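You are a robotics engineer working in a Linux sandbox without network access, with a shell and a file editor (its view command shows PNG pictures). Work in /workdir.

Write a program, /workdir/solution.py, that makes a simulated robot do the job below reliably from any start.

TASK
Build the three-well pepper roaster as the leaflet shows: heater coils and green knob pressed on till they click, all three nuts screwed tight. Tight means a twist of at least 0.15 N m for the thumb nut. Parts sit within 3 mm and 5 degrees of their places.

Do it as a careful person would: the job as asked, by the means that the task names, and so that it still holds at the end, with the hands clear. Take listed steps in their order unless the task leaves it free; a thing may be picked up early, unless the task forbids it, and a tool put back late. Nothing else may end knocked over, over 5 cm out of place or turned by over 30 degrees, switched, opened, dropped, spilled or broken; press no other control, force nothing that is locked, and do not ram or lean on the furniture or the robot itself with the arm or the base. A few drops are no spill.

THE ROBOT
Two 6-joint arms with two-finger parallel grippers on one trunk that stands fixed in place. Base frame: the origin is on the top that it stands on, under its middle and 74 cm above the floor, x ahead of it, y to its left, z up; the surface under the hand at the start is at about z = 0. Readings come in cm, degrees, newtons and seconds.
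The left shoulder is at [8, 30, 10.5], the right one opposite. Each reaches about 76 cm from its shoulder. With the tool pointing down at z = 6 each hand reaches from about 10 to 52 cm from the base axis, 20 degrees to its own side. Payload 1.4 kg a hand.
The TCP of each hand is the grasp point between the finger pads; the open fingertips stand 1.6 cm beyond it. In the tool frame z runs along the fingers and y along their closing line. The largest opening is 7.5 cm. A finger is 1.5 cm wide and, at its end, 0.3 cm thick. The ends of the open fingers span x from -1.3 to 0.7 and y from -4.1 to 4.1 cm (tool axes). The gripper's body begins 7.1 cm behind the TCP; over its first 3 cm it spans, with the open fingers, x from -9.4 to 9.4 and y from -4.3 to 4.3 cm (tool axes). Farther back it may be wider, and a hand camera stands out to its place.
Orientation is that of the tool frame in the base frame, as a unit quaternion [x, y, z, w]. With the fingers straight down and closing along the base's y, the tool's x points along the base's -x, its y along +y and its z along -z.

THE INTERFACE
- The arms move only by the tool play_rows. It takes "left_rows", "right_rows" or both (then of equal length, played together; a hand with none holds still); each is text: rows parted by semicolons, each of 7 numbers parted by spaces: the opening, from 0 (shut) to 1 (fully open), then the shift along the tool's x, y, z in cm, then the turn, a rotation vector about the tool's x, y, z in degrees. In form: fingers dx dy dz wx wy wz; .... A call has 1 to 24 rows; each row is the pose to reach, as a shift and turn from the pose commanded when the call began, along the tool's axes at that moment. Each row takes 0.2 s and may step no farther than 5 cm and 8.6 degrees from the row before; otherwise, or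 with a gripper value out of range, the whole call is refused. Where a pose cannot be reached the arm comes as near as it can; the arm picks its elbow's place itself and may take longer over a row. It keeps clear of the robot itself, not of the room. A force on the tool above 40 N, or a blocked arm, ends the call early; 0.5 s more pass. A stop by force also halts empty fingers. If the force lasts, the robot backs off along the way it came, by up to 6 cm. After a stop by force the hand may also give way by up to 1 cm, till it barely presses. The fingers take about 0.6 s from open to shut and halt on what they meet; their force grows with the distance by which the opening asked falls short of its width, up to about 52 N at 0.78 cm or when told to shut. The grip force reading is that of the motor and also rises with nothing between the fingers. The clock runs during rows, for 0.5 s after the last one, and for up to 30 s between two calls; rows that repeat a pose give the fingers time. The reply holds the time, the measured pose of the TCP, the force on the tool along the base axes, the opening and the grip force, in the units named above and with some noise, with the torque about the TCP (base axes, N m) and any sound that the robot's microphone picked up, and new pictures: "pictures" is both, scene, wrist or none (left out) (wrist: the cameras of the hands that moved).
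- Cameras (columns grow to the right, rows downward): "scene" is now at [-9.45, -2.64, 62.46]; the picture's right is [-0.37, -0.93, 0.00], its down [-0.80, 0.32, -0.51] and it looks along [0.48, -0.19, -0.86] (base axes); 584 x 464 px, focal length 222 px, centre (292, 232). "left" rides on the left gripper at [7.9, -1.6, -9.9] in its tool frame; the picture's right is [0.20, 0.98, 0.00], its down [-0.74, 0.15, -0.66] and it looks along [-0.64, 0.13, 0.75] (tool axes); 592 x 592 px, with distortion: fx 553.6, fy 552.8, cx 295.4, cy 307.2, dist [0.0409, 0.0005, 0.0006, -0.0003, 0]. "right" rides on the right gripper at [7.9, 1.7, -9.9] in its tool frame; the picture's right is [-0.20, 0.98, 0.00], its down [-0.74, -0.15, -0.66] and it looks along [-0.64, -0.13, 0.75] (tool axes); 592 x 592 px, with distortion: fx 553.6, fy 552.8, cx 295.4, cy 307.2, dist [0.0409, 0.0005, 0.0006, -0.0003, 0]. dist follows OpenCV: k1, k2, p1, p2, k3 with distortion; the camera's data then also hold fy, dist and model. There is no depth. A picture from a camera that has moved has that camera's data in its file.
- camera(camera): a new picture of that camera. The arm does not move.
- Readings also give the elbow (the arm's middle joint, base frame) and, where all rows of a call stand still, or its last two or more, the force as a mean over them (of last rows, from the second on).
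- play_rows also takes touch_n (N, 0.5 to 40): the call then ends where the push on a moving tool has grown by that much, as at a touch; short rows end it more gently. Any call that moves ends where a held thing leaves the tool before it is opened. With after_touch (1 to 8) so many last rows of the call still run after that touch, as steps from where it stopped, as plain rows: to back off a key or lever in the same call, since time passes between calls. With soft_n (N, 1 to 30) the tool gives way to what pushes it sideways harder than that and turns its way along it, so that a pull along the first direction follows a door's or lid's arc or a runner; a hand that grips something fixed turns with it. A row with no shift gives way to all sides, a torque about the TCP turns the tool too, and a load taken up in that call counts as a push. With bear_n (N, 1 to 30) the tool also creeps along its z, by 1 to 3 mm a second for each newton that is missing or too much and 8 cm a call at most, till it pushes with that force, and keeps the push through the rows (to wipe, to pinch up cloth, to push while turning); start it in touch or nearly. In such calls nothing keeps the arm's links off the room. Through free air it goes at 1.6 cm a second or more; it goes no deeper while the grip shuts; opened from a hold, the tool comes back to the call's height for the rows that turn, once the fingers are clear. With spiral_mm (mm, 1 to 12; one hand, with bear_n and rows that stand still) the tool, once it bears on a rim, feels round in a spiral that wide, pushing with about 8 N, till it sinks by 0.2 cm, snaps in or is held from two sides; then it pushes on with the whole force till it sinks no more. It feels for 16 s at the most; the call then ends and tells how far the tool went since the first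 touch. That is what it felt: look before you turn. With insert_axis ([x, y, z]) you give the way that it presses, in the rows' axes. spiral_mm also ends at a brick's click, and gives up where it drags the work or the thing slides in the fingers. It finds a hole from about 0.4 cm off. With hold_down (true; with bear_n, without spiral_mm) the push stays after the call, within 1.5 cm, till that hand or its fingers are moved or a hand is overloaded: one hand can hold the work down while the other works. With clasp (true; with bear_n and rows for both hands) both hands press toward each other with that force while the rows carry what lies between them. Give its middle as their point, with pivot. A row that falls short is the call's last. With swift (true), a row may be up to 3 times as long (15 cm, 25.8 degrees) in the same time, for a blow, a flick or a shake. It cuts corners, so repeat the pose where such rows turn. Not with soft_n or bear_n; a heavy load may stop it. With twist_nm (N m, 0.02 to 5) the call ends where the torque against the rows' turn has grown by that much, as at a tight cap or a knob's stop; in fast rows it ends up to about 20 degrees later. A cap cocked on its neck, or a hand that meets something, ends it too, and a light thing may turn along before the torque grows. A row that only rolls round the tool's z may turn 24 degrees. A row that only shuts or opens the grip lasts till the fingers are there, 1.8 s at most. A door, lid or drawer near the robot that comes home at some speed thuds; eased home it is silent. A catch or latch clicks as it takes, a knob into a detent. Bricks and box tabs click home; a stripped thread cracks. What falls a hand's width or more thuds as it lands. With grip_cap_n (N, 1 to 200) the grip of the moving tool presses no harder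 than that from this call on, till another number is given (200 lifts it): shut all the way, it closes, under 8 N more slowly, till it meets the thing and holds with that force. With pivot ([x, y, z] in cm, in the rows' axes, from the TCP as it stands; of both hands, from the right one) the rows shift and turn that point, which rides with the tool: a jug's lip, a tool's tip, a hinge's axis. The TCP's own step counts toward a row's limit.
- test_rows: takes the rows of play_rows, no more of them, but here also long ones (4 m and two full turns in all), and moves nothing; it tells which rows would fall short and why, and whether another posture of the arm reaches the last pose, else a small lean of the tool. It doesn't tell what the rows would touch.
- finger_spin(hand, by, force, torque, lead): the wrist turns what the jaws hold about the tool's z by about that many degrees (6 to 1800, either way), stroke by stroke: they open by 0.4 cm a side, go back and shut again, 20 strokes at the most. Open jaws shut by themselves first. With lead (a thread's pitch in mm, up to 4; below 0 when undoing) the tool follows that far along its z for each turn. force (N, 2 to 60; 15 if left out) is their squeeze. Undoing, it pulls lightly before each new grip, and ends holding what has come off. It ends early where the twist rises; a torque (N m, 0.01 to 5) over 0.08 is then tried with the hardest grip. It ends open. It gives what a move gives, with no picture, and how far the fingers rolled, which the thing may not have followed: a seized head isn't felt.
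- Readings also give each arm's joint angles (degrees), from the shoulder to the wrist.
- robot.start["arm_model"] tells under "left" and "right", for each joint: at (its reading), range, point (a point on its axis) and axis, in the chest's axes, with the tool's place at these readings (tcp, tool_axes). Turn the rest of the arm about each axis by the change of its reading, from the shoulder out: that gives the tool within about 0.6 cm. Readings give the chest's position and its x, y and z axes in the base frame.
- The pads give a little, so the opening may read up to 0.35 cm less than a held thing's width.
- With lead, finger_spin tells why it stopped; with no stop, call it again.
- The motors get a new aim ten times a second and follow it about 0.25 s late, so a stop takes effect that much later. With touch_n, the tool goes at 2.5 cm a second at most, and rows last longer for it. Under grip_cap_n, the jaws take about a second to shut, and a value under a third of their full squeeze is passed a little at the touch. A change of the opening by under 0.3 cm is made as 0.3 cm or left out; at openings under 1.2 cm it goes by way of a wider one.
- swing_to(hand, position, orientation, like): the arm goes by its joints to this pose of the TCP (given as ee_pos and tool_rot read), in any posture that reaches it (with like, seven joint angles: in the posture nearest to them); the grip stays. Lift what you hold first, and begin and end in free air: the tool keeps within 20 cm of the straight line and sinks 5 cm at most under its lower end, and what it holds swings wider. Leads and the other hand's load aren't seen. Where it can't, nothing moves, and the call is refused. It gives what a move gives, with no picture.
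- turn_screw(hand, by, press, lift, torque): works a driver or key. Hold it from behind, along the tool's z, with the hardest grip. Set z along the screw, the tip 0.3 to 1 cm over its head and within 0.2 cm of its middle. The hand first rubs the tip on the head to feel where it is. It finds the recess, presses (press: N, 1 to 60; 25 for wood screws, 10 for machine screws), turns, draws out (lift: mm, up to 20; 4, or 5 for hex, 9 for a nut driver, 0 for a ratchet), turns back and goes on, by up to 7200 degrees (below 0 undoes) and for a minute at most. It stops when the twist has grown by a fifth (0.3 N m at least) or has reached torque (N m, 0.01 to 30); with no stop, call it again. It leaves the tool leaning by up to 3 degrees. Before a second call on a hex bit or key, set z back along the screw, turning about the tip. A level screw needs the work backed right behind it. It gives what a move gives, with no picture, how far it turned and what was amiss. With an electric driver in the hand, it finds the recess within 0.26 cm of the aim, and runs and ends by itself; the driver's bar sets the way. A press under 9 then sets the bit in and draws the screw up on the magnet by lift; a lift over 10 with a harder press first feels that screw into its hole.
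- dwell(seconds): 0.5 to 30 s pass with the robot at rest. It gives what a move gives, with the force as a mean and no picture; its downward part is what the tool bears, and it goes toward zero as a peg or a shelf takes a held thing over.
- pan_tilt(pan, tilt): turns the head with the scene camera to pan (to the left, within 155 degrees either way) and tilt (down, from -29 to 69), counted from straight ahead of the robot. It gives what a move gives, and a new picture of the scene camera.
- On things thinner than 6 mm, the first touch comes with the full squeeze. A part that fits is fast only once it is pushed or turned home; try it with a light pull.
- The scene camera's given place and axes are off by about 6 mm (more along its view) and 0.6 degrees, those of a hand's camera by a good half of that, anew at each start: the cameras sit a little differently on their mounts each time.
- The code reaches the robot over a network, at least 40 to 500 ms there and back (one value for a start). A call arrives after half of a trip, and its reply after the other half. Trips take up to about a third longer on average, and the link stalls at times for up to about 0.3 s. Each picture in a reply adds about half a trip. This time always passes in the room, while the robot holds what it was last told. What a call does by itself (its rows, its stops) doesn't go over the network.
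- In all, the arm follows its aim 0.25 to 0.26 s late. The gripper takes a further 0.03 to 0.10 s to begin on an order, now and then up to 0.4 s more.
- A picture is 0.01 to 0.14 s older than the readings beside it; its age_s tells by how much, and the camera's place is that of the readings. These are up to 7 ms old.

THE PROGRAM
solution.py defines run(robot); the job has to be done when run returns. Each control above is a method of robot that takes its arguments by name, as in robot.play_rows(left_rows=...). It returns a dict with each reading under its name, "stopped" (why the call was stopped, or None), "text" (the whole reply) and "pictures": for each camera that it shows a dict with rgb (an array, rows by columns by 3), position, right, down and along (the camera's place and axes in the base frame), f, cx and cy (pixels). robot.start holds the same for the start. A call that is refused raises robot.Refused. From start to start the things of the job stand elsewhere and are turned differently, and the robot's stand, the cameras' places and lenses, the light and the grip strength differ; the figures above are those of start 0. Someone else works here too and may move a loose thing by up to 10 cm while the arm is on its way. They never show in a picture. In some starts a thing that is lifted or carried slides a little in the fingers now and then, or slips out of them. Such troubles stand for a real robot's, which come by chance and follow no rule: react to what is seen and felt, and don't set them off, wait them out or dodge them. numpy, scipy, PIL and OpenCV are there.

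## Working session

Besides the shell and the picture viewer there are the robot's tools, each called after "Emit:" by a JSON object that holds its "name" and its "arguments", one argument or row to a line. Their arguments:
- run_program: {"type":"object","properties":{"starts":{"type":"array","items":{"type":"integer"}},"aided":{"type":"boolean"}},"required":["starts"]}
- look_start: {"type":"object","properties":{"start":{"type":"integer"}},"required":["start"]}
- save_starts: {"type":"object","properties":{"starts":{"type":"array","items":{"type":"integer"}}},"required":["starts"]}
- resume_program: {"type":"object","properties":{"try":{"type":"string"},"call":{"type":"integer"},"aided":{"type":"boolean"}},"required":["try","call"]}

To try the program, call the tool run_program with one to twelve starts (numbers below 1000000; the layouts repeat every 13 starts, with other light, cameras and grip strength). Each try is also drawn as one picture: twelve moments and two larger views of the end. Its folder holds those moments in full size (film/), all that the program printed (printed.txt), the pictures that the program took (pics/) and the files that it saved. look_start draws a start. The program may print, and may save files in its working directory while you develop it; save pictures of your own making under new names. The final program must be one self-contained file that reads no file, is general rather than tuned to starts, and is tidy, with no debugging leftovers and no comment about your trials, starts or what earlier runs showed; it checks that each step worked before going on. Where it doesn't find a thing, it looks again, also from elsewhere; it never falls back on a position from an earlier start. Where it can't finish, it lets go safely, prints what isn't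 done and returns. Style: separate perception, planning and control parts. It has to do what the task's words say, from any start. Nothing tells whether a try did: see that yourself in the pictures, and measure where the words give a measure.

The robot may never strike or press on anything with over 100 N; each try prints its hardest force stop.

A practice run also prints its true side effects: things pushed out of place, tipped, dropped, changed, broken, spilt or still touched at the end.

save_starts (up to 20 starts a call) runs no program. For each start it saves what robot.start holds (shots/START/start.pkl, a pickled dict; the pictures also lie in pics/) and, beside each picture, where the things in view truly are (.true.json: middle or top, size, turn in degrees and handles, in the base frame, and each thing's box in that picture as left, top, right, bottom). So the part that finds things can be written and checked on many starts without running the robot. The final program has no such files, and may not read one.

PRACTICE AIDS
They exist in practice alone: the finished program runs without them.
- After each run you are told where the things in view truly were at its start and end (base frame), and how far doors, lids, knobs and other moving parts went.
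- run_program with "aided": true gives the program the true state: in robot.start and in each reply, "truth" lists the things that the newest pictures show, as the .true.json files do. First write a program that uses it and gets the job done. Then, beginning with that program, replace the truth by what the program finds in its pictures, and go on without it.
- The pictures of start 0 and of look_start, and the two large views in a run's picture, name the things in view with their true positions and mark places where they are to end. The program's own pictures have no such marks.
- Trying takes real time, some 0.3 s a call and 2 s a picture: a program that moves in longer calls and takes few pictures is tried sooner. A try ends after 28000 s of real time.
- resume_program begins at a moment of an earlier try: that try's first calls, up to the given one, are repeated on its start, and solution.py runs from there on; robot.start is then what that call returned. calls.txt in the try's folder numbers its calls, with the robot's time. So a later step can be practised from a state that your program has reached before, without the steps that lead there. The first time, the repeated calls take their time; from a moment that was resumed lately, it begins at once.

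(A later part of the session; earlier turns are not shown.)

Emit:
{"name": "run_program", "arguments": {
  "starts": [58,0,4,7,10,11],
  "aided": true
}}

```text
start 58: the program ran to its end; ended at 718 s after 226 calls; force stops 0; side effects: none; picture: runs/048_start58/film.png
truly, at the start (base frame, cm): roaster base middle [28.4, -15.0, 7.8], turned -90.0 degrees; clay well middle [44.9, -8.7, 5.6], turned -100.0 degrees; clay well middle [45.9, 9.3, 5.6], turned -124.0 degrees; clay well middle [42.7, 20.1, 5.6], turned -107.0 degrees; roaster shell middle [40.5, -38.0, 5.6], turned -89.0 degrees; roaster top plate middle [21.3, -54.7, 1.4], turned -63.0 degrees; well lid middle [26.7, -0.2, 1.6], turned -97.0 degrees; well lid middle [15.1, 1.8, 1.6], turned -95.0 degrees; well lid middle [11.2, 11.7, 1.6], turned -104.0 degrees; heater coil middle [36.3, 1.0, 3.7], turned -89.0 degrees; heater coil middle [27.9, 11.0, 3.7], turned -92.0 degrees; heater coil middle [28.2, 26.4, 3.7], turned -98.0 degrees; thumb nut middle [12.6, -17.2, 0.7], turned -68.0 degrees; thumb nut middle [26.2, -35.2, 0.7], turned -125.0 degrees; green knob middle [15.0, -10.3, 0.9], turned -108.0 degrees; leaflet middle [62.2, -26.7, 13.3], turned -92.0 degrees
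truly, at the end (base frame, cm): roaster base middle [28.4, -15.0, 7.8], turned -90.0 degrees; clay well middle [44.9, -8.7, 5.6], turned -100.0 degrees; clay well middle [45.9, 9.3, 5.6], turned -124.0 degrees; clay well middle [42.7, 20.1, 5.6], turned -107.0 degrees; roaster shell middle [40.5, -38.0, 5.6], turned -89.0 degrees; roaster top plate middle [17.9, -49.2, 1.4], turned -62.0 degrees; well lid middle [26.7, -0.2, 1.6], turned -97.0 degrees; well lid middle [15.1, 1.8, 1.6], turned -95.0 degrees; well lid middle [11.2, 11.7, 1.6], turned -104.0 degrees; heater coil middle [28.2, -19.0, 6.9], turned -155.0 degrees; heater coil middle [35.1, -15.0, 6.9], turned 4.0 degrees; heater coil middle [28.2, -11.0, 6.9], turned -147.0 degrees; thumb nut middle [12.6, -17.2, 0.7], turned -68.0 degrees; thumb nut middle [26.2, -35.2, 0.7], turned -125.0 degrees; green knob middle [15.0, -10.3, 0.9], turned -108.0 degrees
mode B
  [46] collar 0.7300000000000003 top faces True lean 90 flip False cheat True
   -> known True lean 90 8.3] tilt 90 yaw 125.0
Setback: something beside the coil has been moved.
   -> known True lean 0  2.8] tilt 0 yaw -62.0
  [74] collar 0.7700000000000004 top faces True lean 90 flip False cheat True
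   -> known True lean 90 8.3] tilt 90 yaw 125.0
Setback: the coil is not where it was.
  [92] collar 0.7300000000000003 top faces True lean 90 flip False cheat True
   -> known True lean 90 8.3] tilt 90 yaw 125.0
  [119] collar 0.7700000000000004 top faces True lean 0 flip False cheat True
   -> known True lean 0  7.4] tilt 0 yaw 176.0
  [149] clicked left
  [190] clicked right
  [221] clicked right
t=718 clicks 3

start 0: the program ran to its end; ended at 1254 s after 420 calls; force stops 0; side effects: none; picture: runs/048_start0/film.png
truly, at the start (base frame, cm): roaster base middle [28.4, -25.0, 7.8], turned -90.0 degrees; clay well middle [48.3, -16.6, 5.6], turned -75.0 degrees; clay well middle [38.5, -0.8, 5.6], turned -93.0 degrees; clay well middle [38.9, 10.8, 5.6], turned -110.0 degrees; roaster shell middle [43.9, -48.7, 5.6], turned -88.0 degrees; roaster top plate middle [26.6, -68.1, 1.4], turned -58.0 degrees; well lid middle [10.6, -9.7, 1.6], turned -56.0 degrees; well lid middle [9.8, 1.8, 1.6], turned -70.0 degrees; well lid middle [14.1, 15.3, 1.6], turned -100.0 degrees; heater coil middle [33.7, -10.1, 3.7], turned -96.0 degrees; heater coil middle [28.5, 0.9, 3.7], turned -80.0 degrees; heater coil middle [28.8, 14.5, 3.7], turned -98.0 degrees; thumb nut middle [19.7, -36.8, 0.7], turned -115.0 degrees; green knob middle [19.2, -14.0, 0.9], turned -111.0 degrees; leaflet middle [65.3, -15.7, 13.3], turned -92.0 degrees
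truly, at the end (base frame, cm): roaster base middle [28.4, -25.0, 7.8], turned -90.0 degrees; clay well middle [48.3, -16.6, 5.6], turned -75.0 degrees; clay well middle [38.5, -0.8, 5.6], turned -93.0 degrees; clay well middle [38.9, 10.8, 5.6], turned -110.0 degrees; roaster shell middle [43.9, -48.7, 5.6], turned -88.0 degrees; roaster top plate middle [26.6, -68.1, 1.4], turned -58.0 degrees; well lid middle [10.6, -9.7, 1.6], turned -56.0 degrees; well lid middle [9.8, 1.8, 1.6], turned -70.0 degrees; well lid middle [14.1, 15.3, 1.6], turned -100.0 degrees; heater coil middle [35.1, -25.0, 6.9], turned -38.0 degrees; heater coil middle [28.2, -21.0, 6.9], turned -49.0 degrees; heater coil middle [28.2, -29.0, 6.9], turned -38.0 degrees; thumb nut middle [19.7, -36.8, 0.7], turned -115.0 degrees; thumb nut middle [25.1, -47.7, 0.7], turned -103.0 degrees; green knob middle [19.2, -14.0, 0.9], turned -111.0 degrees
mode A
  [49] collar 0.7500000000000003 top faces True lean 90 flip False cheat True
   -> known True lean 90 8.0] tilt 90 yaw 174.0
  [76] collar 0.8900000000000005 top faces True lean 90 flip False cheat True
   -> known True lean 90 7.6] tilt 90 yaw 113.0
  [102] collar 1.0900000000000007 top faces True lean 0 flip True cheat False
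   -> known True lean 180 .4] tilt 180 yaw -15.0
  [104] collar 1.0900000000000007 top faces True lean 0 flip True cheat False
   -> known True lean 180 .4] tilt 180 yaw -15.0
  [128] collar 0.8300000000000004 top faces False lean 90 flip True cheat False
   -> known True lean 90 , 7.8] tilt 90 yaw 6.0
  [153] collar 1.0700000000000007 top faces True lean 0 flip True cheat False
   -> known True lean 180 .5] tilt 179 yaw -10.0
  [155] collar 1.0900000000000007 top faces True lean 0 flip True cheat False
   -> known True lean 180 .5] tilt 179 yaw -10.0
  [181] collar 0.8000000000000004 top faces True lean 90 flip False cheat False
   -> known True lean 90 7.6] tilt 90 yaw 174.0
  [207] collar 1.0750000000000006 top faces True lean 0 flip True cheat False
   -> known True lean 180 .4] tilt 180 yaw -11.0
  [209] collar 1.0900000000000007 top faces True lean 0 flip True cheat False
   -> known True lean 180 .4] tilt 180 yaw -11.0
  [234] collar 0.7100000000000003 top faces False lean 90 flip True cheat False
   -> known True lean 90 7.7] tilt 90 yaw 114.0
  [264] collar 1.0700000000000007 top faces True lean 90 flip True cheat False
   -> known True lean 90  7.6] tilt 90 yaw 67.0
  [285] collar 1.1000000000000008 top faces False lean 90 flip False cheat False
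   -> known True lean 90 7.5] tilt 90 yaw 150.0
  [309] collar 0.7300000000000003 top faces True lean 0 flip False cheat False
   -> known True lean 0 , 7.4] tilt 0 yaw 53.0
  [346] clicked left
  [384] clicked right
  [414] clicked right
t=1254 clicks 3

start 4: the program ran to its end; ended at 783 s after 259 calls; force stops 0; side effects: none; picture: runs/048_start4/film.png
truly, at the start (base frame, cm): roaster base middle [30.0, 5.5, 7.8], turned -88.0 degrees; clay well middle [40.5, 22.3, 5.6], turned -86.0 degrees; clay well middle [38.0, 32.6, 5.6], turned -94.0 degrees; clay well middle [39.9, 43.9, 5.6], turned -70.0 degrees; roaster shell middle [40.5, -20.7, 5.6], turned -70.0 degrees; roaster top plate middle [27.5, -36.8, 1.4], turned -72.0 degrees; well lid middle [6.5, 12.6, 1.6], turned -66.0 degrees; well lid middle [20.4, 32.9, 1.6], turned -109.0 degrees; well lid middle [13.6, 41.5, 1.6], turned -91.0 degrees; heater coil middle [30.9, 21.1, 3.7], turned -97.0 degrees; heater coil middle [29.4, 30.8, 3.7], turned -92.0 degrees; thumb nut middle [13.5, 3.3, 0.7], turned -85.0 degrees; thumb nut middle [14.2, -3.5, 0.7], turned -116.0 degrees; thumb nut middle [12.1, -16.0, 0.7], turned -117.0 degrees; green knob middle [14.7, 14.5, 0.9], turned -103.0 degrees; leaflet middle [63.1, 15.9, 13.3], turned -85.0 degrees
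truly, at the end (base frame, cm): roaster base middle [30.0, 5.5, 7.8], turned -88.0 degrees; clay well middle [40.5, 22.3, 5.6], turned -86.0 degrees; clay well middle [38.0, 32.6, 5.6], turned -94.0 degrees; clay well middle [39.9, 43.9, 5.6], turned -70.0 degrees; roaster shell middle [40.5, -20.7, 5.6], turned -70.0 degrees; roaster top plate middle [27.5, -36.8, 1.4], turned -72.0 degrees; well lid middle [6.5, 12.6, 1.6], turned -66.0 degrees; well lid middle [20.4, 32.9, 1.6], turned -109.0 degrees; well lid middle [13.6, 41.5, 1.6], turned -91.0 degrees; heater coil middle [29.7, 9.5, 6.9], turned -100.0 degrees; heater coil middle [30.0, 1.5, 6.9], turned -58.0 degrees; heater coil middle [36.7, 5.7, 6.9], turned 139.0 degrees; thumb nut middle [13.5, 3.3, 0.7], turned -85.0 degrees; thumb nut middle [14.2, -3.5, 0.7], turned -116.0 degrees; thumb nut middle [12.1, -16.0, 0.7], turned -117.0 degrees; green knob middle [14.7, 14.5, 0.9], turned -103.0 degrees
mode A
  [40] collar 0.7900000000000004 top faces True lean 90 flip False cheat True
   -> known True lean 90  7.6] tilt 90 yaw 88.0
  [64] collar 0.6700000000000003 top faces True lean 90 flip False cheat True
   -> known True lean 90 7.6] tilt 90 yaw -31.0
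  [94] collar 1.1300000000000008 top faces False lean 180 flip False cheat False
   -> known True lean 180 .4] tilt 180 yaw 152.0
  [99] collar 1.1350000000000007 top faces False lean 180 flip False cheat False
   -> known True lean 180 .4] tilt 180 yaw 152.0
  [128] collar 1.1500000000000008 top faces False lean 90 flip False cheat False
   -> known True lean 90 7.6] tilt 90 yaw -79.0
  [150] collar 0.7700000000000004 top faces True lean 0 flip False cheat False
   -> known True lean 0 7.4] tilt 0 yaw -127.0
  [180] clicked right
  [225] clicked left
  [254] clicked left
t=783 clicks 3

start 7: the program ran to its end; ended at 1359 s after 469 calls; force stops 0; side effects: none; picture: runs/048_start7/film.png
truly, at the start (base frame, cm): roaster base middle [28.4, -25.0, 7.8], turned -90.0 degrees; clay well middle [40.2, -8.4, 5.6], turned -107.0 degrees; clay well middle [37.9, 2.2, 5.6], turned -95.0 degrees; clay well middle [39.5, 12.6, 5.6], turned -117.0 degrees; roaster shell middle [39.0, -50.4, 5.6], turned -97.0 degrees; roaster top plate middle [21.3, -61.7, 1.4], turned -86.0 degrees; well lid middle [16.2, -8.8, 1.6], turned -114.0 degrees; well lid middle [17.9, 2.2, 1.6], turned -101.0 degrees; well lid middle [9.8, 13.2, 1.6], turned -90.0 degrees; heater coil middle [28.3, -8.4, 3.7], turned -88.0 degrees; heater coil middle [28.6, 1.2, 3.7], turned -82.0 degrees; heater coil middle [29.8, 16.6, 3.7], turned -103.0 degrees; thumb nut middle [18.0, -37.4, 0.7], turned -89.0 degrees; green knob middle [13.7, -21.5, 0.9], turned -108.0 degrees; leaflet middle [60.5, -16.0, 13.3], turned -101.0 degrees
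truly, at the end (base frame, cm): roaster base middle [28.4, -25.0, 7.8], turned -90.0 degrees; clay well middle [40.2, -8.4, 5.6], turned -107.0 degrees; clay well middle [37.9, 2.2, 5.6], turned -95.0 degrees; clay well middle [39.5, 12.6, 5.6], turned -117.0 degrees; roaster shell middle [39.0, -50.4, 5.6], turned -97.0 degrees; roaster top plate middle [21.3, -61.7, 1.4], turned -86.0 degrees; well lid middle [16.2, -8.8, 1.6], turned -114.0 degrees; well lid middle [17.9, 2.2, 1.6], turned -101.0 degrees; well lid middle [9.8, 13.2, 1.6], turned -90.0 degrees; heater coil middle [28.2, -29.0, 6.9], turned -19.0 degrees; heater coil middle [35.1, -25.0, 6.9], turned -20.0 degrees; heater coil middle [28.2, -21.0, 6.9], turned -116.0 degrees
0 yaw -43.0
  [122] collar 1.1300000000000008 top faces True lean 0 flip True cheat False
   -> known True lean 180 .4] tilt 180 yaw -75.0
  [124] collar 1.1300000000000008 top faces True lean 0 flip True cheat False
   -> known True lean 180 .4] tilt 180 yaw -75.0
  [148] collar 0.8300000000000004 top faces True lean 90 flip False cheat False
   -> known True lean 90 8.3] tilt 90 yaw 173.0
  [174] collar 1.0900000000000007 top faces True lean 0 flip True cheat False
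   -> known True lean 180 .4] tilt 180 yaw -45.0
  [176] collar 1.0900000000000007 top faces True lean 0 flip True cheat False
   -> known True lean 180 .4] tilt 180 yaw -45.0
  [203] collar 1.1100000000000008 top faces False lean 90 flip False cheat False
   -> known True lean 90 8.3] tilt 90 yaw 172.0
  [225] collar 0.9100000000000005 top faces False lean 90 flip True cheat False
   -> known True lean 90 8.3] tilt 90 yaw 148.0
  [248] collar 1.1300000000000008 top faces True lean 0 flip True cheat False
   -> known True lean 180 4] tilt 180 yaw -120.0
  [250] collar 1.1300000000000008 top faces True lean 0 flip True cheat False
   -> known True lean 180 4] tilt 180 yaw -120.0
Setback: the coil is not where it was.
  [261] collar 1.1300000000000008 top faces True lean 0 flip True cheat False
   -> known True lean 180 4] tilt 180 yaw -120.0
  [263] collar 1.1300000000000008 top faces True lean 0 flip True cheat False
   -> known True lean 180 4] tilt 180 yaw -120.0
Setback: the coil is not where it was.
  [271] collar 1.1300000000000008 top faces True lean 0 flip True cheat False
   -> known True lean 180 4] tilt 180 yaw -120.0
  [273] collar 1.1300000000000008 top faces True lean 0 flip True cheat False
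   -> known True lean 180 4] tilt 180 yaw -120.0
Setback: the coil is not where it was.
  [284] collar 1.1100000000000008 top faces True lean 0 flip True cheat False
   -> known True lean 180 4] tilt 180 yaw -120.0
  [286] collar 1.1300000000000008 top faces True lean 0 flip True cheat False
   -> known True lean 180 4] tilt 180 yaw -120.0
  [313] collar 1.0700000000000007 top faces True lean 90 flip True cheat False
   -> known True lean 90 8.3] tilt 90 yaw 160.0
  [341] collar 1.0900000000000007 top faces True lean 90 flip True cheat False
   -> known True lean 90 8.3] tilt 90 yaw 150.0
  [369] clicked right
  [398] collar 0.9500000000000005 top faces True lean 0 flip False cheat False
   -> known True lean 0 , 7.4] tilt 0 yaw 88.0
  [433] clicked right
  [463] clicked right
t=1359 clicks 3

start 10: the program ran to its end; ended at 1012 s after 314 calls; force stops 0; side effects: none; picture: runs/048_start10/film.png
truly, at the start (base frame, cm): roaster base middle [28.5, -14.0, 7.8], turned -90.0 degrees; clay well middle [47.5, -9.8, 5.6], turned -103.0 degrees; clay well middle [43.1, 8.2, 5.6], turned -93.0 degrees; clay well middle [45.9, 18.4, 5.6], turned -81.0 degrees; roaster shell middle [38.8, -37.6, 5.6], turned -82.0 degrees; roaster top plate middle [21.7, -54.4, 1.4], turned -61.0 degrees; well lid middle [9.5, -8.7, 1.6], turned -65.0 degrees; well lid middle [19.3, 3.0, 1.6], turned -64.0 degrees; well lid middle [15.4, 23.8, 1.6], turned -96.0 degrees; heater coil middle [29.7, 1.4, 3.7], turned -81.0 degrees; heater coil middle [33.1, 11.0, 3.7], turned -98.0 degrees; heater coil middle [33.2, 24.1, 3.7], turned -109.0 degrees; thumb nut middle [24.7, -32.3, 0.7], turned -84.0 degrees; thumb nut middle [16.3, -28.9, 0.7], turned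 -72.0 degrees; thumb nut middle [22.9, -27.8, 0.7], turned -69.0 degrees; green knob middle [18.0, -6.0, 0.9], turned -98.0 degrees
truly, at the end (base frame, cm): roaster base middle [28.5, -14.0, 7.8], turned -90.0 degrees; clay well middle [47.5, -9.8, 5.6], turned -103.0 degrees; clay well middle [43.1, 8.2, 5.6], turned -93.0 degrees; clay well middle [45.9, 18.4, 5.6], turned -81.0 degrees; roaster shell middle [38.8, -37.6, 5.6], turned -82.0 degrees; roaster top plate middle [21.7, -54.4, 1.4], turned -61.0 degrees; well lid middle [9.5, -8.7, 1.6], turned -65.0 degrees; well lid middle [19.3, 3.0, 1.6], turned -64.0 degrees; well lid middle [15.4, 23.8, 1.6], turned -96.0 degrees; heater coil middle [35.2, -14.0, 6.9], turned -123.0 degrees; heater coil middle [28.3, -18.0, 6.9], turned -155.0 degrees; heater coil middle [28.3, -10.1, 6.9], turned -111.0 degrees; thumb nut middle [24.7, -32.3, 0.7], turned -84.0 degrees; thumb nut middle [16.3, -28.9, 0.7], turned -72.0 degrees; thumb nut middle [22.9, -27.8, 0.7], turned -69.0 degrees; green knob middle [18.0, -6.0, 0.9], turned -98.0 degrees
mode B
  [39] collar 0.7500000000000003 top faces True lean 90 flip False cheat True
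   -> known True lean 90 7.6] tilt 90 yaw 114.0
  [61] collar 1.185000000000001 top faces False lean 180 flip False cheat True
   -> known True lean 0 7.4] tilt 180 yaw 49.0
Setback: the coil did not click.
Setback: the coil did not click.
  [163] collar 1.1500000000000008 top faces False lean 180 flip False cheat False
   -> known True lean 180 7.4] tilt 180 yaw 25.0
  [165] collar 1.1500000000000008 top faces False lean 180 flip False cheat False
   -> known True lean 180 7.4] tilt 180 yaw 25.0
  [190] collar 0.7300000000000003 top faces True lean 90 flip False cheat False
   -> known True lean 90 .9] tilt 90 yaw -162.0
  [217] collar 0.7900000000000004 top faces True lean 0 flip False cheat False
   -> known True lean 0  7.4] tilt 0 yaw -15.0
  [242] clicked left
  [273] clicked left
  [309] clicked right
t=1012 clicks 3

start 11: the program ran to its end; ended at 960 s after 323 calls; force stops 0; side effects: none; picture: runs/048_start11/film.png
truly, at the start (base frame, cm): roaster base middle [30.3, 5.8, 7.8], turned -89.0 degrees; clay well middle [43.1, 21.6, 5.6], turned -78.0 degrees; clay well middle [41.8, 30.8, 5.6], turned -83.0 degrees; clay well middle [38.5, 39.0, 5.6], turned -99.0 degrees; roaster shell middle [38.2, -16.1, 5.6], turned -92.0 degrees; roaster top plate middle [35.5, -35.5, 1.4], turned -68.0 degrees; well lid middle [8.1, 13.1, 1.6], turned -70.0 degrees; well lid middle [20.5, 24.8, 1.6], turned -97.0 degrees; well lid middle [17.8, 43.8, 1.6], turned -112.0 degrees; heater coil middle [30.7, 20.7, 3.7], turned -91.0 degrees; heater coil middle [31.6, 29.8, 3.7], turned -98.0 degrees; thumb nut middle [25.4, -12.3, 0.7], turned -86.0 degrees; thumb nut middle [8.8, -2.3, 0.7], turned -68.0 degrees; thumb nut middle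 [23.0, -19.3, 0.7], turned -57.0 degrees; green knob middle [13.6, 4.3, 0.9], turned -101.0 degrees; leaflet middle [65.8, 12.4, 13.3], turned -91.0 degrees
truly, at the end (base frame, cm): roaster base middle [30.3, 5.8, 7.8], turned -89.0 degrees; clay well middle [43.1, 21.6, 5.6], turned -78.0 degrees; clay well middle [41.8, 30.8, 5.6], turned -83.0 degrees; clay well middle [38.5, 39.0, 5.6], turned -99.0 degrees; roaster shell middle [38.2, -16.1, 5.6], turned -92.0 degrees; roaster top plate middle [35.5, -35.5, 1.4], turned -68.0 degrees; well lid middle [8.1, 13.1, 1.6], turned -70.0 degrees; well lid middle [20.5, 24.8, 1.6], turned -97.0 degrees; well lid middle [17.8, 43.8, 1.6], turned -112.0 degrees; heater coil middle [30.0, 9.8, 6.9], turned -91.0 degrees; heater coil middle [30.2, 1.8, 6.9], turned -145.0 degrees; heater coil middle [37.0, 5.9, 6.9], turned -49.0 degrees; thumb nut middle [25.4, -12.3, 0.7], turned -86.0 degrees; thumb nut middle [8.8, -2.3, 0.7], turned -68.0 degrees; thumb nut middle [23.0, -19.3, 0.7], turned -57.0 degrees; green knob middle [13.6, 4.3, 0.9], turned -101.0 degrees
mode B
  [39] collar 1.2500000000000009 top faces False lean 90 flip False cheat True
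   -> known True lean 90 7.6] tilt 90 yaw -55.0
  [61] collar 1.1500000000000008 top faces True lean 0 flip True cheat True
   -> known True lean 0 .3] tilt 179 yaw 101.0
Setback: the coil did not click.
Setback: the coil did not click.
  [146] collar 1.1300000000000008 top faces True lean 0 flip True cheat False
   -> known True lean 180 .4] tilt 180 yaw 112.0
  [148] collar 1.1300000000000008 top faces True lean 0 flip True cheat False
   -> known True lean 180 .4] tilt 180 yaw 112.0
Setback: the coil is not where it was.
  [156] collar 1.1050000000000009 top faces True lean 0 flip True cheat False
   -> known True lean 180 .4] tilt 180 yaw 112.0
  [158] collar 1.1000000000000008 top faces True lean 0 flip True cheat False
   -> known True lean 180 .4] tilt 180 yaw 112.0
  [187] collar 1.2500000000000009 top faces False lean 90 flip False cheat False
   -> known True lean 90 8.4] tilt 90 yaw -79.0
  [210] collar None top faces True lean 0 flip False cheat False
   -> known True lean 0  7.4] tilt 0 yaw 153.0
  [240] clicked right
  [284] clicked left
  [318] clicked left
t=960 clicks 3
```

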